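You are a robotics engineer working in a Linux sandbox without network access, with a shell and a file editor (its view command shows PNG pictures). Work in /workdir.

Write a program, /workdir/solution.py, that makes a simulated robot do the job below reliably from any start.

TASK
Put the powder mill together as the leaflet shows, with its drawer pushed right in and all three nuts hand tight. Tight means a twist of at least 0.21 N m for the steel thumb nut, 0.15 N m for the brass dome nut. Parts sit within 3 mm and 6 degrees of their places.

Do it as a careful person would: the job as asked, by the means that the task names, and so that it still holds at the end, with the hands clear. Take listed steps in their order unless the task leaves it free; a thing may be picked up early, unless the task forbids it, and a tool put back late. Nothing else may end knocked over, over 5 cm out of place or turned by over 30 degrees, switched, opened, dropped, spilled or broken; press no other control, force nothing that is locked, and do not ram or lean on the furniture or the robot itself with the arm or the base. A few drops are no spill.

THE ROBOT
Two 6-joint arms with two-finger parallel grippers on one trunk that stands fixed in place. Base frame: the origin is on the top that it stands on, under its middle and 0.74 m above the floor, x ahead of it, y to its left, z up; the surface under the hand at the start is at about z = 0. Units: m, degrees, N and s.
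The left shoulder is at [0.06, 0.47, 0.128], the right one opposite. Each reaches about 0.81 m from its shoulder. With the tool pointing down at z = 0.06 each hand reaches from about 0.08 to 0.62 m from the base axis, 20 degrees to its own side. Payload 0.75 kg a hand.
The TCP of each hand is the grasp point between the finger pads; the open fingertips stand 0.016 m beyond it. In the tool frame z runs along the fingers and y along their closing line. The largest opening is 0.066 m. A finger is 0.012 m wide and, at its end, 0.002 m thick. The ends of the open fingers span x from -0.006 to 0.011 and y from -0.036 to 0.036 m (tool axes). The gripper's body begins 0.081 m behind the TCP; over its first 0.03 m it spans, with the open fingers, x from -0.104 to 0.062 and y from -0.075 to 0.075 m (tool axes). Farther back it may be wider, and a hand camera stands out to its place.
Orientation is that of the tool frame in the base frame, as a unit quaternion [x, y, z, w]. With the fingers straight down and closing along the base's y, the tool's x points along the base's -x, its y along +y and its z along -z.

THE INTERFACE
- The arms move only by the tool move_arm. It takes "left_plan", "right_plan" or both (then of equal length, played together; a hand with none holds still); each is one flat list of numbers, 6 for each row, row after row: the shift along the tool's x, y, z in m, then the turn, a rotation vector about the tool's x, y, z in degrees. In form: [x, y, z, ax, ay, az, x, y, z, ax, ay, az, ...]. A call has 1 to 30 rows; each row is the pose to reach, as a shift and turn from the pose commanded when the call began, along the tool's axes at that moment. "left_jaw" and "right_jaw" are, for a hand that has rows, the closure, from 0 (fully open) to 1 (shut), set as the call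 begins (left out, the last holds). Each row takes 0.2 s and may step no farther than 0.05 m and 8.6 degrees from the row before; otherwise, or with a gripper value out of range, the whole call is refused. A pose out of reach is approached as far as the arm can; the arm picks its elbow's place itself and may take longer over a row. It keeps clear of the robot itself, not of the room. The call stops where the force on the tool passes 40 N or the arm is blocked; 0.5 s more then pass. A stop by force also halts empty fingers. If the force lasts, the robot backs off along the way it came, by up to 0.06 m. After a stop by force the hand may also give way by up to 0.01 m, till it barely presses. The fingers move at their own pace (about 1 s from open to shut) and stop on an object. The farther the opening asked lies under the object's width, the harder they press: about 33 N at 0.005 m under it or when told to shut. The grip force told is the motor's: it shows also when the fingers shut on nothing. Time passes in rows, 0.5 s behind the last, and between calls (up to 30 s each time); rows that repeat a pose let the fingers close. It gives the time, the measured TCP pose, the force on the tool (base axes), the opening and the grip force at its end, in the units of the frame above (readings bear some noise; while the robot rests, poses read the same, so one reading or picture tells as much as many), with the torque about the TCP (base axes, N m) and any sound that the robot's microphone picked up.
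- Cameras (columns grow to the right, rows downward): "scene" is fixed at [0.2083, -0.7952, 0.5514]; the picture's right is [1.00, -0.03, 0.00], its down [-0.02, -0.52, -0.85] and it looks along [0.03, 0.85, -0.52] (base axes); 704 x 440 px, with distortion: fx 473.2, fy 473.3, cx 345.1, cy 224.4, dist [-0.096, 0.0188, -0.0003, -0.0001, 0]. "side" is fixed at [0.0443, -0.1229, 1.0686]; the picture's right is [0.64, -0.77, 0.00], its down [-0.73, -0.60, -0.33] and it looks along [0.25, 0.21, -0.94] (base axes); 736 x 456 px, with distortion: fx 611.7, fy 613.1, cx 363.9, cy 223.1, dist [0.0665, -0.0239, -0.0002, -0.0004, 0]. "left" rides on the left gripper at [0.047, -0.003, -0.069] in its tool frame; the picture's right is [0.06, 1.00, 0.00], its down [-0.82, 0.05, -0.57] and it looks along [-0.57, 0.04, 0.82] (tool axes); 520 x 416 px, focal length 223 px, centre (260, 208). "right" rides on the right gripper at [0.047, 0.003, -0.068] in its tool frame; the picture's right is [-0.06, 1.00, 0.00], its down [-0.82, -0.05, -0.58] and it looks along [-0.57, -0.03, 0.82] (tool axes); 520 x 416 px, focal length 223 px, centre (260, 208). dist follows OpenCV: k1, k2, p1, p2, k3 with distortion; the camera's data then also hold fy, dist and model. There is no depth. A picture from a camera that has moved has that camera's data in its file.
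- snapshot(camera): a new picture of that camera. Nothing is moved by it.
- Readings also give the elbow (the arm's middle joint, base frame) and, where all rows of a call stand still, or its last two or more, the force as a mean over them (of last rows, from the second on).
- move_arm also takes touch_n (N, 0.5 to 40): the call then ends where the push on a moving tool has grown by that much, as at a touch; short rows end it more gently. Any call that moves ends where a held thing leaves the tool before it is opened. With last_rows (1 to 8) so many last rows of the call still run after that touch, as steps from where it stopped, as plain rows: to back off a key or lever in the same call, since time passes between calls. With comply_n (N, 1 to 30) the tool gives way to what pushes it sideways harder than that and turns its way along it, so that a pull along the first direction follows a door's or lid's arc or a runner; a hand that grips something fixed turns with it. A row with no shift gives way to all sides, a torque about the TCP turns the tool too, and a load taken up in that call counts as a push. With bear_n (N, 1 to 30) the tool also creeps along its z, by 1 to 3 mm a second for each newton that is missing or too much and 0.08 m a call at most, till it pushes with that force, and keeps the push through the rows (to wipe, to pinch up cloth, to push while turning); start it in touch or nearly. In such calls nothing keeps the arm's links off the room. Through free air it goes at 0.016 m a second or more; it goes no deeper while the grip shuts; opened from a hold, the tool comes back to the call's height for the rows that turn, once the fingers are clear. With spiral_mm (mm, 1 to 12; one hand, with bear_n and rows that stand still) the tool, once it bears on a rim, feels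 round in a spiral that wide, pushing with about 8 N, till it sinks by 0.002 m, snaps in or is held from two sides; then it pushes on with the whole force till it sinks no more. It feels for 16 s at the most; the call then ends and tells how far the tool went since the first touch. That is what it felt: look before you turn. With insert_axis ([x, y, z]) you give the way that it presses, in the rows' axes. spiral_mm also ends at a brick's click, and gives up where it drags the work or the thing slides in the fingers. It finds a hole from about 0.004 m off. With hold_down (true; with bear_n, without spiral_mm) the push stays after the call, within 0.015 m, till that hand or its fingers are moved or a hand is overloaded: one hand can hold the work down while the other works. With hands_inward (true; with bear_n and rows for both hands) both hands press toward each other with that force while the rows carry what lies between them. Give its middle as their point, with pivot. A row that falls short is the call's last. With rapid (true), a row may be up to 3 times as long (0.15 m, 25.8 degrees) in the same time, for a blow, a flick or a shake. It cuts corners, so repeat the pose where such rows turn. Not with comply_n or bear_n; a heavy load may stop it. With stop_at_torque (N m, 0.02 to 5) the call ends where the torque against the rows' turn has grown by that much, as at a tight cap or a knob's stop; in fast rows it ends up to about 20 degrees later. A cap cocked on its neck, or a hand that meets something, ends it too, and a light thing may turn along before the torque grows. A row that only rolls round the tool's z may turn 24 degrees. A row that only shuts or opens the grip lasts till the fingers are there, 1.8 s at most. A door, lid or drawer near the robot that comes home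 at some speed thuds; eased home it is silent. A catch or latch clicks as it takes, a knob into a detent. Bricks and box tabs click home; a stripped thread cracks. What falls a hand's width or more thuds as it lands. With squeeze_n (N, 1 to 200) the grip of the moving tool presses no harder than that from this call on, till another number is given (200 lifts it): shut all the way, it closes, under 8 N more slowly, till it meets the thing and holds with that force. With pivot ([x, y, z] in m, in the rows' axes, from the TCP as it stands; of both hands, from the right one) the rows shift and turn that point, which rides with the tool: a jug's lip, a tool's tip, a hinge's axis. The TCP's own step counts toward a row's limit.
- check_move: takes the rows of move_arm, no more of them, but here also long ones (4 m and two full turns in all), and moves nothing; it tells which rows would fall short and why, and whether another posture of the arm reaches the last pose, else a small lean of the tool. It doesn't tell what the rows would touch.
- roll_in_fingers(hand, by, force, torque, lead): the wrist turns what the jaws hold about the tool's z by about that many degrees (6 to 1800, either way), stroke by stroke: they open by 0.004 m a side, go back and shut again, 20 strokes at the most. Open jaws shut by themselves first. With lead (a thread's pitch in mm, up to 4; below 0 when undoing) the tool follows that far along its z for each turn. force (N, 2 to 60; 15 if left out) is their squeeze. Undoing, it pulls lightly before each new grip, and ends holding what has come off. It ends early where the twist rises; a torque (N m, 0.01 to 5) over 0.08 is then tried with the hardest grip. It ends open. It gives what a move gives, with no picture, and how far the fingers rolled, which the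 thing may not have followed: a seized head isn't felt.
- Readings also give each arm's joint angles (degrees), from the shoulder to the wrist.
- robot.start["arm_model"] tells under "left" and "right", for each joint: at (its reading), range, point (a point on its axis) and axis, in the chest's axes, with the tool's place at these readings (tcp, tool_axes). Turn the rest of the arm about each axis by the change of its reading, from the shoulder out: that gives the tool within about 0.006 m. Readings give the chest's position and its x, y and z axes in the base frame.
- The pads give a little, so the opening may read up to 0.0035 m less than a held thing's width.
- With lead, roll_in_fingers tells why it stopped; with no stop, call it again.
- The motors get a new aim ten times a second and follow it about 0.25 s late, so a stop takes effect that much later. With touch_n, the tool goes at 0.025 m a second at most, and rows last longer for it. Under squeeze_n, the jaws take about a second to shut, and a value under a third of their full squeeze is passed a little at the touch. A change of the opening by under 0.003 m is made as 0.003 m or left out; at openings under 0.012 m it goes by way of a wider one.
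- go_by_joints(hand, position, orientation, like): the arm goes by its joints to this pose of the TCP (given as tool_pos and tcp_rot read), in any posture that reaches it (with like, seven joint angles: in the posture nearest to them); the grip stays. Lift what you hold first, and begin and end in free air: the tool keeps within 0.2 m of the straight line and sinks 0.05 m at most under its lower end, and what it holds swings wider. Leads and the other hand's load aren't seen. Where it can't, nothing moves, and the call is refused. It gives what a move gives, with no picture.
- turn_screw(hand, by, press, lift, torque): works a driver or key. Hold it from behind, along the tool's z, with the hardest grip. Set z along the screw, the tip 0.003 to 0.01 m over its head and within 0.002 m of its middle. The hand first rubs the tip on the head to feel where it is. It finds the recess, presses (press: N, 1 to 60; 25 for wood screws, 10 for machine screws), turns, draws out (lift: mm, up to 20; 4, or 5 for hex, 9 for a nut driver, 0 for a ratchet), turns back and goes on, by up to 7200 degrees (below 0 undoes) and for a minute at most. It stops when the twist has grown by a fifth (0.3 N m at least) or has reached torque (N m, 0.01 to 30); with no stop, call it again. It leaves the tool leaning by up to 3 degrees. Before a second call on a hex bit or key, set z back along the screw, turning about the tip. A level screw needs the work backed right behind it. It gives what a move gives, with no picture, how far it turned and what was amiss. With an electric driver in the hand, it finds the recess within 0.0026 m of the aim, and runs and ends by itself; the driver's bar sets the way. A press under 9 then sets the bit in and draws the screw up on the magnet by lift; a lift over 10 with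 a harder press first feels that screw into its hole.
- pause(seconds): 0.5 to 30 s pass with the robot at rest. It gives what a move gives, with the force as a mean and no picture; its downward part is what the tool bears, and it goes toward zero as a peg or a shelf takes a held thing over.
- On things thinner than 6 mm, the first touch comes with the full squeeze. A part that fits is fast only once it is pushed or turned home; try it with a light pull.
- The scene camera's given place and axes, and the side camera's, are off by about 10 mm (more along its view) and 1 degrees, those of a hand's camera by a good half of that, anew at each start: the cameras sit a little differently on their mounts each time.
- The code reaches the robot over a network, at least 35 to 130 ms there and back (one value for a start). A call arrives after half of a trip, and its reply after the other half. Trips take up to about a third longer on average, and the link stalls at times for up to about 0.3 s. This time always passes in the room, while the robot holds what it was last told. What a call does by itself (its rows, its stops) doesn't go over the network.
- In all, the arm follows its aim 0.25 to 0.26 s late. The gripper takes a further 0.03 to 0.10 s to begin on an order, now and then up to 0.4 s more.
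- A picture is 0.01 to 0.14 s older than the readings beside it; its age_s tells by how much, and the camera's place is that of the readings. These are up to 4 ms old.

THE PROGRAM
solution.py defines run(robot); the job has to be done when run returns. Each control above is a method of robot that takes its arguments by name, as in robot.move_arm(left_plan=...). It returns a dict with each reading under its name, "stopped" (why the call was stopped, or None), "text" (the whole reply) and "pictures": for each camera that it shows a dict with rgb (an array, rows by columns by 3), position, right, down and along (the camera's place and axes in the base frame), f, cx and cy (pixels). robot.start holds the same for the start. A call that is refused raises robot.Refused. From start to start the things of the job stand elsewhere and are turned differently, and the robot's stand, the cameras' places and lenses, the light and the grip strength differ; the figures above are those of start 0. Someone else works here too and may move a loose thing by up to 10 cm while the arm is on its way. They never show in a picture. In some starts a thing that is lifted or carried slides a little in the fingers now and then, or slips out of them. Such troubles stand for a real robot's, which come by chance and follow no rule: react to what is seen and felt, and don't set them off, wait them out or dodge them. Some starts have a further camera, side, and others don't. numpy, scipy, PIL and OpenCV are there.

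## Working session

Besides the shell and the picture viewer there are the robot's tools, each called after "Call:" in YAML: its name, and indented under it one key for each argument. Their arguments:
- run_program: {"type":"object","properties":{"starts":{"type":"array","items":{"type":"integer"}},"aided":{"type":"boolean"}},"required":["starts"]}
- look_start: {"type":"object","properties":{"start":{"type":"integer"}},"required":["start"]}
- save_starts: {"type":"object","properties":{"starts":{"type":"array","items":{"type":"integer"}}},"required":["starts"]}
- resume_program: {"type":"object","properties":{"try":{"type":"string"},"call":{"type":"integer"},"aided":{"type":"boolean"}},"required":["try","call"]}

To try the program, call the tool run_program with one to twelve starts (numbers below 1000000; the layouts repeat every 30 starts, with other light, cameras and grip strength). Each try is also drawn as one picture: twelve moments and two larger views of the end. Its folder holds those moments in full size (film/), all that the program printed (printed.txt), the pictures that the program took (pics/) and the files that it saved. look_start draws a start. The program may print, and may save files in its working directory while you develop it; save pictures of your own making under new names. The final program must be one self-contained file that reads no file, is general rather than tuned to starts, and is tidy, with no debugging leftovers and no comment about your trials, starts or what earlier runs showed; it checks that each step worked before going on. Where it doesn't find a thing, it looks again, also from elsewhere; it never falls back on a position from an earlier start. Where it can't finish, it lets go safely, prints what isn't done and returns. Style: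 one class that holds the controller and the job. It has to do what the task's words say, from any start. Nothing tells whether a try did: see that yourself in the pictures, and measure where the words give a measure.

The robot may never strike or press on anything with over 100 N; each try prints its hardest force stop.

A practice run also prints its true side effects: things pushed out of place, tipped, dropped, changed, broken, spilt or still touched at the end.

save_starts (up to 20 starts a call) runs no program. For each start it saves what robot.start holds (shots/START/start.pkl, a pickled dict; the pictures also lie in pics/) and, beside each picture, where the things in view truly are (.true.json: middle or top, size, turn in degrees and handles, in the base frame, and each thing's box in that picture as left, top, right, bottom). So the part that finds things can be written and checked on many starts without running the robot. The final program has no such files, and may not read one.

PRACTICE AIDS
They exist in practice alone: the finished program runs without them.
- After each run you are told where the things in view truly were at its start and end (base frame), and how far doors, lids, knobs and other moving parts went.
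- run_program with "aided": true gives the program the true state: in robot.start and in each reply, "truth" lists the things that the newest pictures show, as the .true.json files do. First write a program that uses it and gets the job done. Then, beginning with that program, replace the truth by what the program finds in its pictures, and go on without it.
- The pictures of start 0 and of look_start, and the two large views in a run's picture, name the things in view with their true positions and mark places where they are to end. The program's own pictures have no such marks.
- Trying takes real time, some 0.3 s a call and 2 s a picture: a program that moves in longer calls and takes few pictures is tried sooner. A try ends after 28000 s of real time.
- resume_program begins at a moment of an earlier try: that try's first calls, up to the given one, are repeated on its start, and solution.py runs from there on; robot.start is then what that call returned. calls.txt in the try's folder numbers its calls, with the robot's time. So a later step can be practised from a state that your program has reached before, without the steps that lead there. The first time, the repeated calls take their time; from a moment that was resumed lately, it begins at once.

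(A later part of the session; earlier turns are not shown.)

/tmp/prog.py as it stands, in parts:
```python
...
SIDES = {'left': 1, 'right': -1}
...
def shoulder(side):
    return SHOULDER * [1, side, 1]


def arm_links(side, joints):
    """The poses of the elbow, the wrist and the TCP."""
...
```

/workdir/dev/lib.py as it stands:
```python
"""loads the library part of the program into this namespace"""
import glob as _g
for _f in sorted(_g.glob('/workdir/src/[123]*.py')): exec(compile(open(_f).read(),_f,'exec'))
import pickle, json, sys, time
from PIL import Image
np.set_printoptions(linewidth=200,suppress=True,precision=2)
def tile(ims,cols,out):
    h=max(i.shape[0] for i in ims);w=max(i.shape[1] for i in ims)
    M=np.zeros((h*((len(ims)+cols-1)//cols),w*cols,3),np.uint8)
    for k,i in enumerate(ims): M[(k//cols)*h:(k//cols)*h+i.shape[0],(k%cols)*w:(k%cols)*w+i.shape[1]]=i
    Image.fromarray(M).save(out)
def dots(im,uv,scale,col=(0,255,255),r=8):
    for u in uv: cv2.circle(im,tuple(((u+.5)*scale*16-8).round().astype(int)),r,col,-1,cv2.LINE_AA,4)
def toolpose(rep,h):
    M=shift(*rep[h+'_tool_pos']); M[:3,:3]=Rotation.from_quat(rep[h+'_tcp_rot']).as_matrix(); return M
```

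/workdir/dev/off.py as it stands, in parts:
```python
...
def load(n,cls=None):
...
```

View /workdir/tmp/a.png

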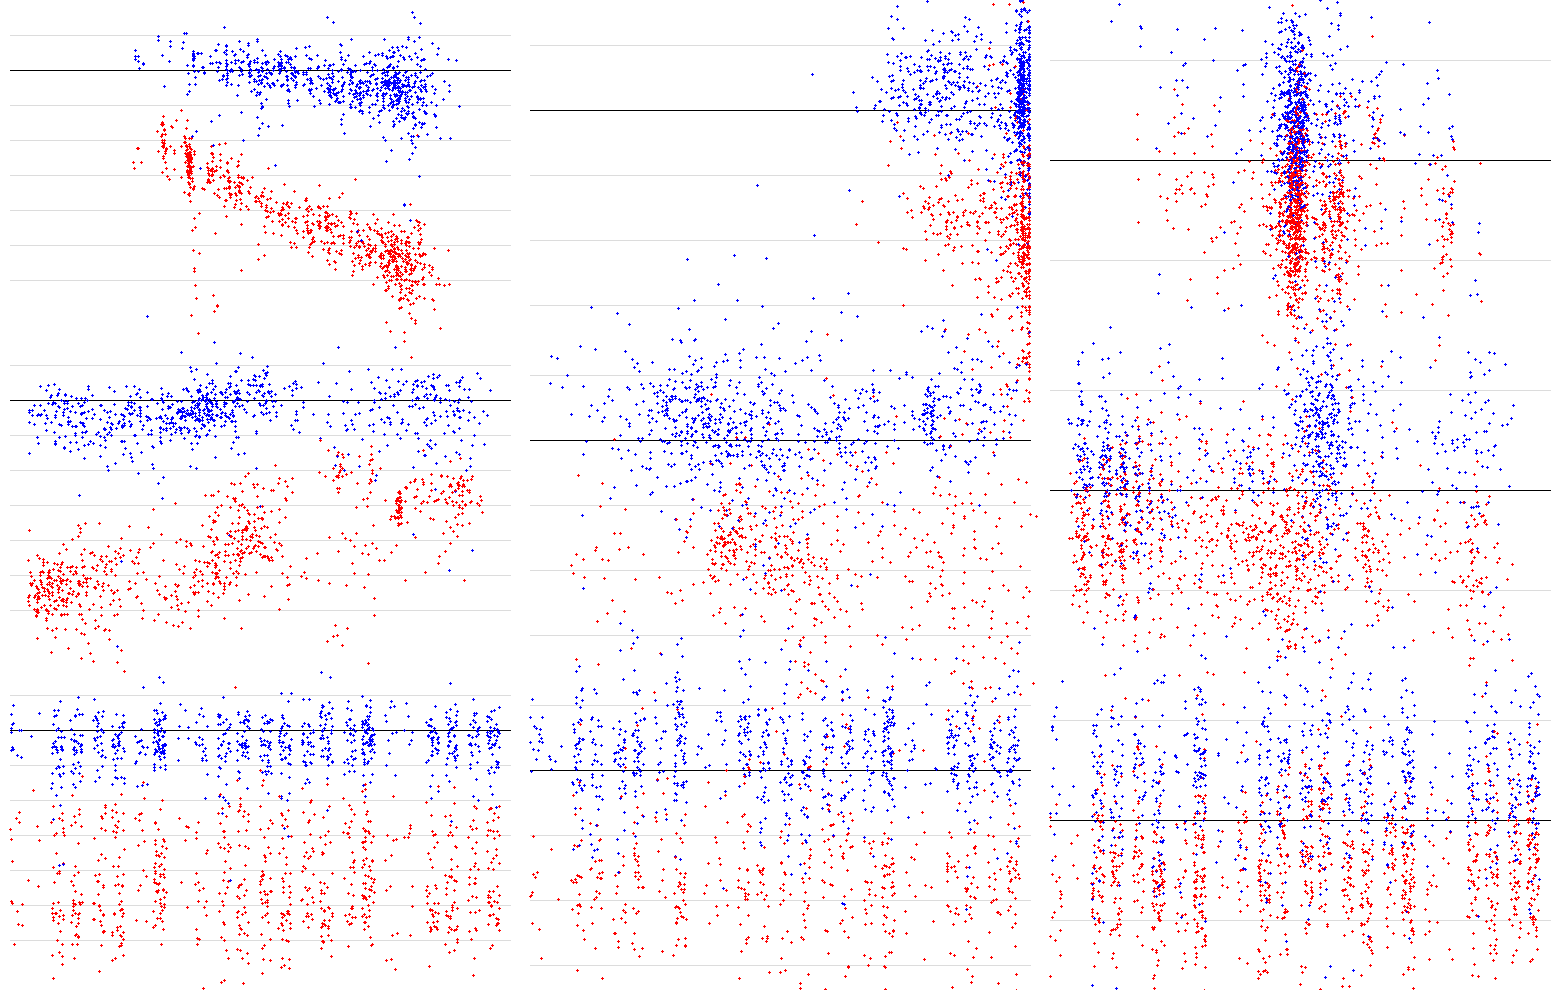

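```bash
cd /workdir/dev; cut -c1-170 ../runs/030_start41/log.txt; cat > lg1.py <<'E'
from off import *
import glob
R=[dict(r,run=f[-11:-9]) for f in sorted(glob.glob('../runs/%s*/lags.pkl'%sys.argv[1])) for r in pickle.load(open(f,'rb')) if r['free']]
for r in R:
    side=SIDES[r['arm']]; e,wr,t=arm_links(side,r['j1']); u=(wr[:3,3]-shoulder(side))[:2]; u/=np.linalg.norm(u)
    r['f']=np.array([1,(wr[:3,3]-shoulder(side))[:2]@u,(wr-e)[:2,3]@u,(t-wr)[:2,3]@u]); r['w']=np.sign(r['goal']-r['prev'])*((r['j1']-r['j0'])*np.sign(r['goal']-r['prev'])>.2); r['l']=r['aim']-r['j1']; r['res']=np.full(6,np.nan)
for j in range(6):
  for w in (-1,1):
    S=[r for r in R if r['w'][j]==w]; y=np.array([r['l'][j] for r in S]); out=[]
    for k in (1,2,4):
        X=np.array([r['f'][:k] for r in S]); ok=np.ones(len(y),bool)
        for _ in range(3): c=np.linalg.lstsq(X[ok],y[ok],rcond=None)[0]; res=y-X@c; ok=abs(res)<3*res[ok].std()
        out.append(f'{c} {res[ok].std():.2f}')
    for r,v in zip(S,res): r['res'][j]=v
    print(j,w,len(S),*out,sep=' | ')
A=np.array([r['res'] for r in R]); ok=~np.isnan(A[:,[1,2,4]]).any(1); print(np.corrcoef(A[ok][:,[1,2,4]].T))
for lag in (1,2,5,10):
    print(lag,[round(float(np.nanmean(np.clip(A[lag:,j],-1,1)*np.clip(A[:-lag,j],-1,1))/np.nanmean(np.clip(A[:,j],-1,1)**2)),2) for j in range(6)])
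for r in [r for r in R if r['run']=='38'][100:150]: print(r['n'],r['arm'][0],r['j1'][2].round(),r['goal']-r['j0'],r['j1']-r['j0'],r['res'])
E
python lg1.py 028
```

```text
139 w 0.0107 [-1.45  0.47 -9.66 -0.2  -0.5   0.2 ] [0.3, -1.3, -10.1] [-0.16, -0.31, 0.0]
  truth spindle mill frame [ 36.2 272.9  79. ] z [0.008, 0.149] yaw -90.7 tilt 1
141 w 0.0096 [-1.65  0.13 -9.92 -0.08 -0.23 -0.24] [-13.0, 8.7, -4.4] [-0.19, -0.28, -0.01]
  truth spindle mill frame [ 36.4 271.9  78. ] z [0.008, 0.149] yaw -89.7 tilt 1
143 w 0.0096 [ -1.05   0.05 -10.54  -0.02   0.31   0.27] [-12.6, 7.7, -5.6] [-0.09, -0.4, -0.01]
  truth spindle mill frame [ 36.1 272.9  79. ] z [0.009, 0.149] yaw -90.7 tilt 0
145 w 0.0096 [ -2.12  -0.22 -17.51  -0.01  -0.15   0.14] [1.8, -1.1, -8.4] [0.01, -0.17, -0.02]
  truth spindle mill frame [ 36.3 271.9  87. ] z [0.016, 0.157] yaw -90.7 tilt 0
147 w 0.0096 [ -3.44  -0.32 -20.1    0.04   0.11   0.05] [-12.8, 7.4, -6.1] [-0.12, -0.33, 0.03]
  truth spindle mill frame [ 36.2 271.9  89. ] z [0.018, 0.159] yaw -90.7 tilt 0
149 w 0.0096 [ -3.78  -0.57 -24.8    0.08  -0.09   0.02] [0.8, -0.9, -10.4] [-0.22, -0.28, 0.01]
  truth spindle mill frame [ 36.2 271.9  94. ] z [0.023, 0.164] yaw -90.7 tilt 0
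151 w 0.0096 [ -5.07   0.02 -28.19   0.07  -0.19  -0.04] [-0.5, -0.7, -10.6] [-0.18, -0.29, 0.07]
  truth spindle mill frame [ 37.1 272.1  97. ] z [0.026, 0.167] yaw -90.7 tilt 0
153 w 0.0096 [ -6.     0.19 -31.44  -0.    -0.19   0.03] [0.2, -0.1, -10.2] [-0.26, -0.24, 0.02]
  truth spindle mill frame [ 37.1 272.1 100. ] z [0.03, 0.17] yaw -90.7 tilt 0
!! calls 153 steps 5 wall 17 cpu 1 {'go_by_joints': (1, 1), 'move_arm': (8, 11), 'snapshot': (8, 5)}
0 | -1 | 452 | [-0.25] 0.23 | [-0.5   0.71] 0.22 | [ 0.16  0.74 -2.36  1.74] 0.21
0 | 1 | 443 | [0.25] 0.20 | [ 0.37 -0.3 ] 0.20 | [-0.14 -0.49  2.1   0.59] 0.19
1 | -1 | 862 | [-2.21] 0.65 | [-0.15 -5.16] 0.26 | [-1.05 -5.3   3.39 -1.92] 0.24
1 | 1 | 839 | [-0.17] 0.30 | [ 0.42 -1.39] 0.26 | [ 0.19 -1.68  1.31 -1.36] 0.26
2 | -1 | 584 | [-0.94] 0.48 | [-0.44 -1.16] 0.46 | [ 0.32 -0.86 -3.13 -0.7 ] 0.46
2 | 1 | 851 | [0.14] 0.32 | [ 0.31 -0.46] 0.32 | [ 0.47 -0.43 -0.65 -0.41] 0.32
3 | -1 | 769 | [-0.13] 0.22 | [-0.03 -0.25] 0.22 | [-0.17 -0.3   0.58 -0.1 ] 0.22
3 | 1 | 745 | [0.09] 0.18 | [ 0.22 -0.31] 0.18 | [ 0.49 -0.22 -1.09 -0.27] 0.18
4 | -1 | 1180 | [-0.26] 0.26 | [-0.48  0.52] 0.26 | [-0.46  0.51 -0.06 -0.34] 0.26
4 | 1 | 937 | [0.21] 0.28 | [0.18 0.08] 0.28 | [ 0.67  0.16 -1.81 -0.91] 0.28
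5 | -1 | 605 | [-0.16] 0.29 | [-0.51  0.88] 0.27 | [ 0.09  1.   -2.28  0.78] 0.27
5 | 1 | 509 | [0.26] 0.26 | [ 0.42 -0.41] 0.25 | [-0.2  -0.62  2.51 -0.19] 0.24
[[ 1.   -0.81  0.58]
 [-0.81  1.   -0.82]
 [ 0.58 -0.82  1.  ]]
1 [0.11, 0.21, 0.19, 0.38, 0.15, 0.13]
2 [0.14, 0.11, -0.02, 0.45, 0.14, 0.06]
5 [0.05, 0.15, 0.1, 0.32, 0.08, 0.12]
10 [0.17, 0.04, 0.03, 0.15, 0.03, 0.06]
228 l 94.0 [-0.01 -2.89 -1.72 -0.15  3.95  2.37] [-0.01 -2.6  -2.03 -0.5   3.88  2.5 ] [  nan -0.17  0.05  0.27  0.15 -0.03]
231 l 86.0 [  43.28  -18.17   -8.48  -39.04  -38.68 -210.3 ] [  43.02  -18.5    -7.89  -38.59  -38.29 -210.5 ] [  nan   nan -0.52   nan -0.04  0.24]
233 l 87.0 [ 0.21  0.53  0.6  -0.51 -1.55  0.45] [-0.    0.37  0.75 -0.1  -1.32  0.6 ] [  nan  0.4  -0.42   nan -0.05 -0.19]
234 l 87.0 [ 0.    0.1   0.    0.08 -0.48  0.  ] [ 0.04  0.21  0.    0.21 -0.4   0.  ] [  nan  0.19   nan -0.19 -0.01   nan]
235 l 87.0 [-0.   -0.17  0.   -0.21 -0.09  0.  ] [-0.03 -0.11  0.19  0.29 -0.   -0.6 ] [nan nan nan nan nan nan]
236 l 87.0 [-0.01 -0.17  0.   -0.32 -0.26  0.  ] [-0.02 -0.21  0.02 -0.2  -0.08  0.3 ] [  nan -0.     nan -0.45   nan   nan]
237 l 87.0 [-0.    0.07  0.   -0.14 -0.24  0.  ] [ 0.02  0.46 -0.06 -0.09 -0.69  0.  ] [  nan -0.13   nan   nan  0.37   nan]
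239 l 87.0 [-0.   -0.39  0.   -0.11  0.54  0.  ] [ 0.05 -0.29  0.08 -0.12  0.79  0.1 ] [  nan -0.12   nan   nan  0.09   nan]
240 l 87.0 [-0.   -0.14  0.   -0.15 -0.34  0.  ] [ 0.17 -0.06 -0.04 -0.48 -0.01  0.4 ] [nan nan nan -0. nan nan]
241 l 87.0 [-0.    0.07  0.   -0.15 -0.24  0.  ] [-0.    0.14 -0.05  0.   -0.48 -0.2 ] [nan nan nan nan 0.2 nan]
242 l 87.0 [-0.   -0.06  0.   -0.1   0.3   0.  ] [ 0.05  0.13  0.02 -0.21  0.51  0.1 ] [  nan   nan   nan -0.14  0.03   nan]
244 l 97.0 [ -0.03   2.24  10.27  -2.24 -12.47   3.  ] [  0.24   2.57  10.06  -2.79 -12.22   4.  ] [  nan -0.26 -0.13  0.36 -0.18 -1.09]
245 l 97.0 [-0.01 -0.17  0.   -0.37  0.06  0.  ] [-0.03 -0.06  0.31  0.09 -0.2  -0.7 ] [nan nan nan nan nan nan]
246 l 97.0 [-0.01 -0.27  0.   -0.31 -0.09  0.  ] [-0.04 -0.34 -0.01 -0.59 -0.1   0.4 ] [  nan -0.03   nan  0.12   nan   nan]
247 l 97.0 [ 0.01 -0.02  0.    0.25 -0.04  0.  ] [0. 0. 0. 0. 0. 0.] [nan nan nan nan nan nan]
248 l 97.0 [ 0.01 -0.02  0.    0.25 -0.04  0.  ] [-0.01 -0.   -0.01 -0.   -0.    0.  ] [nan nan nan nan nan nan]
250 l 101.0 [-0.14  2.4   4.05 -1.21 -6.24  1.83] [-0.02  2.24  4.24 -1.4  -6.18  2.1 ] [  nan  0.09 -0.45  0.17 -0.1  -0.5 ]
251 l 101.0 [-0.01  0.09  0.   -0.32 -0.28  0.  ] [-0.04  0.17  0.06 -0.71 -0.41  0.6 ] [ nan  nan  nan 0.45 0.07  nan]
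252 l 101.0 [ 0.01 -0.02  0.    0.25 -0.02  0.  ] [-0.    0.03 -0.01 -0.   -0.01  0.1 ] [nan nan nan nan nan nan]
253 l 101.0 [ 0.01 -0.03  0.    0.24 -0.01  0.  ] [ 0.    0.07  0.03 -0.1  -0.08  0.1 ] [nan nan nan nan nan nan]
254 l 101.0 [ 0.01 -0.2   0.    0.28  0.04  0.  ] [-0.01  0.03  0.    0.6  -0.21 -0.6 ] [ nan  nan  nan 0.07  nan  nan]
264 l 97.0 [-0.01 -2.49 -3.63  2.01  6.   -2.36] [-0.06 -2.9  -4.21  2.81  6.39 -2.9 ] [  nan  0.26  0.49 -0.54 -0.29  0.62]
267 l 102.0 [-67.32 -32.42   4.74  11.7   64.28 165.2 ] [-67.3  -34.1    5.29  11.51  63.89 164.7 ] [0.15 0.56  nan 0.04 0.26 0.1 ]
268 r 142.0 [ 71.33  10.65  39.31 -23.22 -36.28 -51.98] [ 71.23   9.89  39.63 -22.98 -36.24 -52.1 ] [-0.03  0.37 -0.37 -0.27  0.08 -0.03]
270 r 143.0 [ 0.14  4.55  1.43 -1.59 -5.36  2.23] [ 0.17  4.59  1.41 -1.52 -5.38  2.2 ] [  nan -0.06 -0.19 -0.19  0.12  0.06]
272 r 144.0 [-0.25  3.02  0.99 -1.06 -3.66  1.99] [-0.26  2.6   1.06 -0.96 -3.37  1.8 ] [-0.11  0.41 -0.28 -0.24 -0.18  0.26]
274 r 142.0 [ 0.02 -5.35 -2.35  1.86  7.18 -3.35] [-0.31 -5.63 -1.94  2.08  6.8  -3.8 ] [  nan  0.23 -0.51 -0.13  0.14  0.34]
277 r 49.0 [-12.16  41.72 -93.14  32.24  24.12 193.24] [-12.33  42.11 -92.78  32.19  24.11 193.2 ] [-0.06  0.1  -0.13  0.21  0.1    nan]
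279 r 48.0 [ 0.01  0.22  0.    0.36 -0.21  0.  ] [-0.04  1.19 -0.9   0.12 -0.39 -0.1 ] [  nan -0.64   nan   nan  0.05   nan]
280 r 49.0 [ 0.01 -0.47  0.    0.34  1.02  0.  ] [-0.    0.01  0.19  0.4   1.19  0.  ] [  nan   nan   nan  0.23 -0.08   nan]
281 r 49.0 [-0.   -0.58  0.   -0.01 -0.32  0.  ] [-0.01 -0.02 -0.05  0.2  -0.14  0.  ] [nan nan nan nan nan nan]
282 r 48.0 [-0.01 -0.54  0.   -0.17 -0.14  0.  ] [-0.08  0.06 -0.75 -0.5   0.22  0.1 ] [ nan  nan  nan 0.17  nan  nan]
284 r 50.0 [ 0.36 -1.66  2.64 -0.33 -2.04 -0.26] [ 0.29 -0.35  2.56 -0.4  -2.31 -0.5 ] [-0.06 -0.57  0.05  0.06 -0.03  0.17]
285 r 51.0 [ 0.   -1.25  0.    0.24  0.41  0.  ] [ 0.1  -0.65  0.35  0.2   0.82  0.  ] [  nan -0.47   nan   nan -0.4    nan]
286 r 50.0 [-0.01 -0.82  0.   -0.19 -0.77  0.  ] [-0.03 -0.04 -0.42 -0.11 -0.2   0.  ] [nan nan nan nan nan nan]
287 r 50.0 [-0.   -0.54  0.   -0.03 -0.21  0.  ] [-0.   -0.18  0.   -0.3  -0.21 -0.1 ] [  nan   nan   nan  0.24 -0.34   nan]
288 r 50.0 [ 0.01 -0.37  0.    0.26 -0.01  0.  ] [ 0.01 -0.03  0.07  0.41 -0.11  0.  ] [ nan  nan  nan 0.11  nan  nan]
290 r 54.0 [ 0.02 -0.84  3.42 -0.04 -2.77 -0.23] [-0.01 -0.28  3.2   0.1  -2.81 -0.2 ] [  nan -0.6   0.23   nan -0.3    nan]
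291 r 54.0 [-0.   -0.43  0.   -0.05  0.27  0.  ] [ 0.02 -0.2   0.41  0.01  0.41 -0.2 ] [  nan -0.28   nan   nan -0.31   nan]
292 r 54.0 [-0.   -0.45  0.   -0.09 -0.53  0.  ] [-0.02 -0.31  0.31 -0.01 -0.78  0.  ] [  nan -0.19   nan   nan -0.07   nan]
293 r 54.0 [-0.   -0.29  0.   -0.02 -0.06  0.  ] [ 0.01 -0.2   0.12 -0.2  -0.38  0.  ] [  nan -0.15   nan   nan  0.31   nan]
294 r 54.0 [ 0.   -0.16  0.    0.14  0.19  0.  ] [ 0.07 -0.09  0.07  0.29 -0.04  0.  ] [ nan  nan  nan 0.04  nan  nan]
296 r 55.0 [-0.01 -0.05  0.   -0.38  0.16  0.  ] [ 0.01 -0.16  0.13 -0.4   0.01  0.  ] [  nan   nan   nan -0.03   nan   nan]
298 r 59.0 [-0.07  0.15  3.42  0.33 -3.02 -0.68] [-0.21 -0.1   4.37  0.6  -3.73 -1.  ] [-0.01   nan -0.84 -0.14  0.5   0.36]
299 r 59.0 [ 0.   -0.23  0.    0.13 -0.23  0.  ] [-0.05 -0.03  0.22  0.12 -0.27  0.  ] [ nan  nan  nan  nan 0.15  nan]
300 r 59.0 [ 0.   -0.32  0.    0.15 -0.18  0.  ] [-0.1  -0.23 -0.2   0.1  -0.08  0.  ] [  nan -0.15   nan   nan   nan   nan]
301 r 59.0 [0.01 0.01 0.   0.29 0.11 0.  ] [ 0.   -0.24  0.02 -0.   -0.01  0.1 ] [nan nan nan nan nan nan]
302 r 59.0 [0.01 0.27 0.   0.28 0.1  0.  ] [-0.02  0.27 -0.01  0.2   0.11  0.  ] [  nan -0.02   nan   nan   nan   nan]
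315 r 56.0 [ 0.01 -0.1  -6.52 -0.39  6.48  1.44] [ 0.01 -0.38 -6.59 -0.7   6.3   1.6 ] [  nan   nan  0.15  0.27  0.17 -0.08]
317 r 112.0 [ -4.08 -17.07  56.15  20.83 -44.27 -22.47] [ -4.83 -17.74  55.92  21.59 -43.38 -23.6 ] [  nan   nan -0.17 -0.63 -0.73   nan]
```

```bash
cd /workdir; ls; wc -l src/*.py; cat src/10_head.py
```

```text
dev
pics
runs
shots
solution.py
src
start0
tmp
  173 src/10_head.py
  203 src/20_shapes.py
  137 src/30_vision.py
   33 src/35_map.py
   88 src/36_parts.py
  146 src/37_find.py
  204 src/40_state.py
  103 src/50_motion.py
  168 src/60_plan.py
   88 src/65_survey.py
  173 src/70_handle.py
  279 src/80_job.py
 1795 total
"""Puts the powder mill together with two arms and their hand cameras.

One Kalman filter holds the errors of both arms, the mounts of their cameras and the pose of
every thing. It is fed by fitting the edges of known shapes to the pictures; the mill, which is
screwed to the bench, serves as the calibration target. Grasps and paths are chosen against a
height map of the bench. Lengths are in metres and angles in degrees; shapes are drawn in mm.
"""
import functools
import itertools
from types import SimpleNamespace as Record

import cv2
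import numpy as np
from scipy.linalg import block_diag
from scipy.ndimage import gaussian_filter1d
from scipy.optimize import linear_sum_assignment
from scipy.sparse.csgraph import dijkstra
from scipy.spatial.transform import Rotation

MM = 0.001
UP = np.array([0, 0, 1])


class Mishap(Exception):
    """A step has gone wrong, and may be tried again."""


# ---------------------------------------------------------------------------- poses

def shift(x=0.0, y=0.0, z=0.0):
    pose = np.eye(4)
    pose[:3, 3] = x, y, z
    return pose


def turn(axis, degrees):
    """A rotation about the axis 'x', 'y' or 'z'."""
    i, j = {'x': (1, 2), 'y': (2, 0), 'z': (0, 1)}[axis]
    pose = np.eye(4)
    pose[i, i] = pose[j, j] = np.cos(np.radians(degrees))
    pose[j, i] = np.sin(np.radians(degrees))
    pose[i, j] = -pose[j, i]
    return pose


def twist(vector):
    """The pose for a shift and a rotation vector."""
    pose = shift(*vector[:3])
    pose[:3, :3] = cv2.Rodrigues(np.radians(vector[3:]))[0]
    return pose


def untwist(pose):
    return np.r_[pose[:3, 3], Rotation.from_matrix(pose[:3, :3]).as_rotvec(degrees=True)]


def inverse(pose):
    return np.linalg.inv(pose)


def apply(pose, points):
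    return points @ pose[:3, :3].T + pose[:3, 3]


def heading(pose):
    """The direction of a pose's x axis on the bench."""
    return np.degrees(np.arctan2(pose[1, 0], pose[0, 0]))


def wrapped(degrees):
    return (degrees + 180) % 360 - 180


def tilt(pose):
    """The angle between a pose's z axis and the vertical."""
    return np.degrees(np.arccos(np.clip(pose[2, 2], -1, 1)))


def gap(a, b):
    """How far apart two poses are, with a turn counted by the arc at 0.1 m."""
    return np.linalg.norm(a[:3, 3] - b[:3, 3]) + 0.07 * np.linalg.norm(a[:3, :3] - b[:3, :3])


def spread(x, y, z, about_x, about_y, about_z):
    """The covariance of a pose, from deviations in mm and degrees."""
    return np.diag([x * MM, y * MM, z * MM, about_x, about_y, about_z]) ** 2


def spread_of(pose, covariance):
    """The covariance of a pose that rides on a frame with the given covariance."""
    back = pose[:3, :3].T
    lever = np.radians(np.cross(np.eye(3), pose[:3, 3]).T)
    carry = np.block([[back, back @ lever], [np.zeros((3, 3)), back]])
    return carry @ covariance @ carry.T


# ---------------------------------------------------------------------------- the arms

SIDES = {'left': 1, 'right': -1}
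SHOULDER = np.array([0.06, 0.47, 0.128])
UPPER_ARM = np.array([0.0596, 0.0, 0.3])
FOREARM = 0.3
HAND = 0.1997
JOINT_RANGE = np.array([[-171, 171], [-100, 66], [22, 174], [-170, 170], [-100, 122], [-170, 170]])
JOINT_LAG = np.array([[-0.2, -1.95, -0.7, -0.22, -0.27, -0.2], [0.2, -0.2, 0.05, 0.22, 0.12, 0.2]])
LAG_CHANGE = np.array([[0.2, 0.9, 0.4, 0.25, 0.3, 0.2], [0.2, 0.35, 0.35, 0.25, 0.3, 0.2]])
FINE_JOINTS = np.array([0.1, 1, 0, 1, 1, 0])
OPENING = 0.066
FINGERTIP = 0.016
PAD = shift(x=3 * MM, z=9 * MM)
DOWN = turn('y', 180)


def shoulder(side):
    return SHOULDER * [1, side, 1]


def arm_links(side, joints):
    """The poses of the elbow, the wrist and the TCP."""
    waist, lift, bend, swivel, pitch, roll = joints
    elbow = (shift(*shoulder(side)) @ turn('z', -side * waist) @ turn('y', lift)
             @ shift(*UPPER_ARM) @ turn('y', bend))
    wrist = elbow @ shift(z=FOREARM) @ turn('z', -side * swivel) @ turn('y', pitch)
    return elbow, wrist, wrist @ turn('z', -side * roll) @ shift(z=HAND)


def arm_joints(side, tool):
    """The joint angles for a pose of the TCP; the elbow is straight where that is too far."""
    x, y, z = tool[:3, 3] - HAND * tool[:3, 2] - shoulder(side)
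    upper, crook = np.linalg.norm(UPPER_ARM), np.arctan2(UPPER_ARM[0], UPPER_ARM[2])
    cosine = np.clip((x * x + y * y + z * z - upper ** 2 - FOREARM ** 2) / (2 * upper * FOREARM), -1, 1)
    fold = np.arccos(cosine)
    inner = np.arctan2(FOREARM * np.sin(fold), upper + FOREARM * cosine)
    waist, lift, bend = np.degrees(
        [np.arctan2(y, x), np.arctan2(np.hypot(x, y), z) - inner - crook, fold + crook])
    rest = (turn('z', waist) @ turn('y', lift + bend)).T @ tool
    swivel, roll = np.degrees([np.arctan2(rest[1, 2], rest[0, 2]),
                               np.arctan2(rest[2, 1], -rest[2, 0])])
    return np.array([-side * waist, lift, bend, -side * swivel, tilt(rest), -side * roll])


def in_range(joints):
    return bool(np.all((joints > JOINT_RANGE[:, 0]) & (joints < JOINT_RANGE[:, 1])))


def body_room(side, joints):
    """Roughly how far the hand is from where the robot stops it, near the trunk or the arm's foot."""
    hand = apply(arm_links(side, joints)[2], np.array([(0, 30, -30), (0, -30, -30), (-11, 0, -120)]) * MM)
    body = np.array([(0, 0, 0.068), (*shoulder(side)[:2], 0.035)])
    radii = np.add.outer([0.03, 0.03, 0.07], [0.045, 0.114])
    return np.min(np.linalg.norm(hand[:, None] - body, axis=2) - radii)


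def joints_toward(place_of, joints, goal, shares, slack):
    """Joint angles that take place_of(joints) close to a goal nearby, each turning by its share."""
    here = place_of(joints)
    slopes = np.transpose([place_of(joints + step) - here for step in np.diag(shares)])
    return joints + shares * (slopes.T @ inverse(slopes @ slopes.T + np.eye(3) * slack ** 2) @ (goal - here))


def subdivide(side, path, stride, swing):
    """A joint path with no step of the TCP longer than stride or wider than swing."""
    result = [path[0]]
    for start, end in zip(path, path[1:]):
        for count in itertools.count(1):
            piece = np.linspace(start, end, count + 1)
            tools = [arm_links(side, joints)[2] for joints in piece]
            steps = np.array([untwist(inverse(a) @ b) for a, b in zip(tools, tools[1:])])
            if np.all(np.linalg.norm(steps.reshape(-1, 2, 3), axis=2) < [stride, swing]):
                break
        result.extend(piece[1:])
    return result
```

```bash
cd /workdir; cat src/50_motion.py; cat src/36_parts.py
```

```text
    # ------------------------------------------------------------------ moving

    def read(self, reply):
        """Takes in a reply; the TCP's position refines the joint angles, which are rounded."""
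        for arm in self.arms:
            arm.joints = joints_toward(
                lambda joints: arm_links(arm.side, joints)[2][:3, 3], np.delete(reply[arm.name + '_joint angles'], 2),
                reply[arm.name + '_tool_pos'], np.full(6, 0.03), 0.12 * MM)
            arm.width = reply[arm.name + '_gripper_width']
        return reply

    def send(self, arm, aims, width=None):
        """Plays joint aims as rows of move_arm, in calls that turn the tool by less than half a turn."""
        aims = subdivide(arm.side, [arm.aim, *aims], 0.048, 8.3)[1:]
        jaw = {} if width is None else {arm.name + '_jaw': float(np.clip(1 - width / OPENING, 0, 1))}
        for start in range(0, len(aims), 21):
            batch = aims[start:start + 21]
            back = inverse(arm_links(arm.side, arm.aim)[2])
            rows = np.ravel([untwist(back @ arm_links(arm.side, aim)[2]) for aim in batch])
            reply = self.read(self.robot.move_arm(**{arm.name + '_plan': rows.tolist()}, **jaw))
            arm.aim = batch[-1]
            if arm.load and arm.width < 0.6 * arm.grip:
                raise Mishap(f'the {self.let_go(arm).name} slipped out of the fingers')
            if reply['stopped'] or any('reach' in key for key in reply):
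                raise Mishap(f'the {arm.name} arm fell short: {reply["stopped"] or "out of reach"}')

    def drive(self, arm, path, width=None, free=True):
        """Goes through joint waypoints, aiming past each by the lag that friction causes.

        In free air, that lag is learnt from where the arm comes to rest.
        """
        start = last = arm.joints
        lag, way, aims = arm.aim - start, np.zeros(6), []
        for goal in subdivide(arm.side, [start, *path], 0.04, 7.5)[1:]:
            moving = np.abs(goal - last) > 0.06
            way = np.where(moving, np.sign(goal - last), way)
            lag = np.where(moving, np.where(way < 0, *arm.lag), lag)
            last = np.where(moving, goal, last)
            aims.append(last + lag)
        self.send(arm, aims, width)
        if free:
            short = (last - arm.joints) * [way < 0, way > 0]
            arm.lag = np.clip(arm.lag + 0.45 * short, JOINT_LAG - LAG_CHANGE, JOINT_LAG + LAG_CHANGE)

    def straight(self, arm, start, end, stride):
        """Joint waypoints along the straight line between two poses of the tool."""
        step = untwist(inverse(start) @ end)
        count = int(max(np.linalg.norm(step[:3]) / stride, np.linalg.norm(step[3:]) / 5)) + 1
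        return [self.joints_for(arm, start @ twist(step * (k + 1) / count)) for k in range(count)]

    def slide(self, arm, goal, stride=0.012, **options):
        """Moves the tool in a straight line, as far as the arm reaches."""
        path = list(itertools.takewhile(lambda joints: joints[2] > 15,
                                        self.straight(arm, self.pose(arm), goal, stride)))
        if path:
            self.drive(arm, path, **options)

    def creep(self, arm, goal, point, **options):
        """Takes a point of the tool's frame to its place in a pose.

        A short way is gone with the elbow still, as its friction would spoil the aim.
        """
        way = apply(goal, point) - apply(self.pose(arm), point)
        joints = joints_toward(lambda joints: apply(self.tool(arm, joints), point), arm.joints,
                               apply(goal, point), FINE_JOINTS, 0.4 * MM)
        if np.linalg.norm(untwist(inverse(goal) @ self.tool(arm, joints))[3:]) < 2:
            self.drive(arm, np.linspace(arm.joints, joints, 2 + int(np.linalg.norm(way) / 0.003))[1:], **options)
        else:
            self.slide(arm, goal, 3 * MM, **options)

    def settle(self, arm, goal, tolerance=1 * MM, point=np.zeros(3), stride=0.012):
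        """Slides to a pose, and creeps until a point of the tool's frame is near enough its place."""
        if gap(self.pose(arm), goal) > 5 * MM:
            self.slide(arm, goal, stride)
        for _ in range(4):
            error = apply(goal, point) - apply(self.pose(arm), point)
            if np.linalg.norm(error * [1, 1, 0.45]) < tolerance:
                break
            self.creep(arm, shift(z=-error[2] * (abs(error[2]) < 1.5 * tolerance)) @ goal, point)

    def set_jaws(self, arm, width):
        """Opens or shuts the fingers, with the joints relaxed so that they don't creep on."""
        self.send(arm, [arm.joints + arm.lag.mean(0)], width)

    def roll(self, arm, degrees, step=23.0, rest=0, **options):
        """Turns the hand about its own axis, clockwise as seen from above. Returns the reply."""
        count = int(abs(degrees) / step) + 1
        rows = np.outer(np.minimum(np.arange(1, count + rest + 1) / count, 1), [0, 0, 0, 0, 0, degrees])
        reply = self.read(self.robot.move_arm(**{arm.name + '_plan': rows.ravel().tolist()}, **options))
        arm.aim = arm.aim - arm.side * degrees * np.eye(6)[5]
        if reply['stopped']:
            self.regain_aim(arm)
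        return reply

    def regain_aim(self, arm):
        """Sets the commanded pose anew after calls that have moved it by themselves."""
        aim = arm.joints + arm.lag.mean(0)
        tool = arm_links(arm.side, aim)[2]
        self.read(self.robot.go_by_joints(
            hand=arm.name, position=tool[:3, 3].tolist(), like=np.insert(aim, 2, 0).tolist(),
            orientation=Rotation.from_matrix(tool[:3, :3]).as_quat().tolist()))
        arm.aim = aim


# ---------------------------------------------------------------------------- the parts

ANY_TURN = range(0, 360, 15)
HEX_TURNS = range(0, 360, 60)
LEANS = (0, 10, -10, 20, -20, 30, -30, 40, -40, 50, -50, 60, -60)


def pinch(point, width, floor, cost=0, flips=(0, 180), leans=LEANS):
    """A way to hold a part.

    point lies between the pads, width is the thickness there and floor the least height of the
    fingertips, in mm of the part's frame. cost counts against it in planning; flips and leans
    are the turns of the hand about the vertical and about its closing line that suit it.
    """
    return Record(point=np.array(point) * MM, width=width * MM, floor=floor * MM, cost=cost,
                  flips=flips, leans=leans)


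def handling(turns, level, entries, *pinches, thread=0):
    """How a part is put in.

    turns leave it looking the same, and level is the height of its seat in the mill. entries
    are the heights over the seat at which it meets something, and thread is the way that it
    is screwed down, all in mm.
    """
    return Record(turns=turns, level=level * MM, entries=np.array(entries) * MM, pinches=pinches,
                  thread=thread * MM)


def round_pinches(height, width, floor):
    """A round part is held by its middle, or a little aside where room is tight."""
    return pinch((0, 0, height), width, floor), pinch((2.5, 0, height), width, floor + 1, cost=3)


HANDLING = {
    'drawer': handling((0,), 7.7, (0,), pinch((-20, 0, 24), 55.4, 12),
                       pinch((-34, 0, 24), 55.4, 12, cost=2), pinch((25, 0, 24), 55.4, 12, cost=2)),
    'ring burr': handling(ANY_TURN, 62, (22, 8), *round_pinches(16, 45, 10)),
    'spindle': handling(HEX_TURNS, 50, (36, 12), pinch((0, 0, 119), 10, 113)),
    'hopper': handling(ANY_TURN, 70, (122, 51, 14), pinch((0, 41.4, 46), 3.2, 39)),
    'bridge bar': handling((0, 180), 130, (61, 47, 27), pinch((0, 0, 6), 22, 2),
                           pinch((28, 0, 6), 22, 2, cost=4), pinch((58, 0, 6), 22, 2, cost=7)),
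    'thumb nut': handling(ANY_TURN, 142, (15,), *round_pinches(7, 27.6, 2), thread=7),
    'collar': handling(ANY_TURN, 142, (49, 35), *round_pinches(10, 24, 3)),
    'crank': handling((0,), 160, (31, 18), pinch((2, 0, 7), 24.5, 2), pinch((35, 0, 6), 21, 2, cost=3),
                      pinch((75.3, 0, 31), 22, 22, cost=5, flips=range(0, 360, 20))),
    'dome nut': handling(ANY_TURN, 178, (13,), *round_pinches(7, 25, 2), thread=7),
}
KNOB = pinch((-59, 0, 18.8), 17.4, 5, leans=(22, -22, 30, -30))
LOOSE_PARTS = ('drawer', 'ring burr', 'hopper', 'bridge bar', 'thumb nut 1', 'thumb nut 2', 'collar',
               'crank', 'dome nut')
DRAWER_NOSE = shift(x=43.6 * MM)
DRAWER_OUT, DRAWER_ENTERED, DRAWER_STARTED, DRAWER_HOME = np.array([-107, -88, -68, -8]) * MM
CRANK_POINTS = 210
CRANK_STOP = shift(x=0.072, z=0.186) @ turn('y', -98)
LOOKOUT = shift(x=0.16, z=0.2) @ turn('y', -95)
NUDGES = [np.eye(4)] * 2 + [turn('z', angle) @ shift(x=radius * MM) @ turn('z', -angle)
                            for radius in (1.3, 2.6) for angle in (0, 180, 60, 240, 120, 300)]
TWISTS = [turn('z', angle) for angle in (0, 0, 6, -6, 12, -12, 18, -18, 24, -24, 30)]
STROKE = 160

# pads is the height of the grip on a nut, step the turn between two readings of the twist; the
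# twists that are aimed at and that are enough leave a margin over what the task asks.
NUTS = {'thumb nut': Record(pads=10 * MM, pitch=1.17 * MM, step=5, aim=0.32, enough=0.235),
        'dome nut': Record(pads=6 * MM, pitch=1.1 * MM, step=9, aim=0.24, enough=0.18)}


def kind_of(name):
    return name.rstrip(' 12')


def grasp_pose(hold, flip, lean):
    """The pose of the TCP in a part's frame, with the tool leaning about its closing line."""
    grasp = shift(*hold.point) @ turn('z', flip) @ turn('y', lean) @ DOWN @ inverse(PAD)
    lowest = apply(grasp, finger_hull(0, 1, (0, 20)))[:, 2].min()
    return shift(z=max(0, hold.floor - lowest)) @ grasp


def gape(hold):
    """The opening with which the fingers come down round a part."""
    return min(OPENING, hold.width + 15 * MM)


def ajar(hold):
    """The opening with which the fingers let go."""
    return min(OPENING, hold.width + 9 * MM)
```

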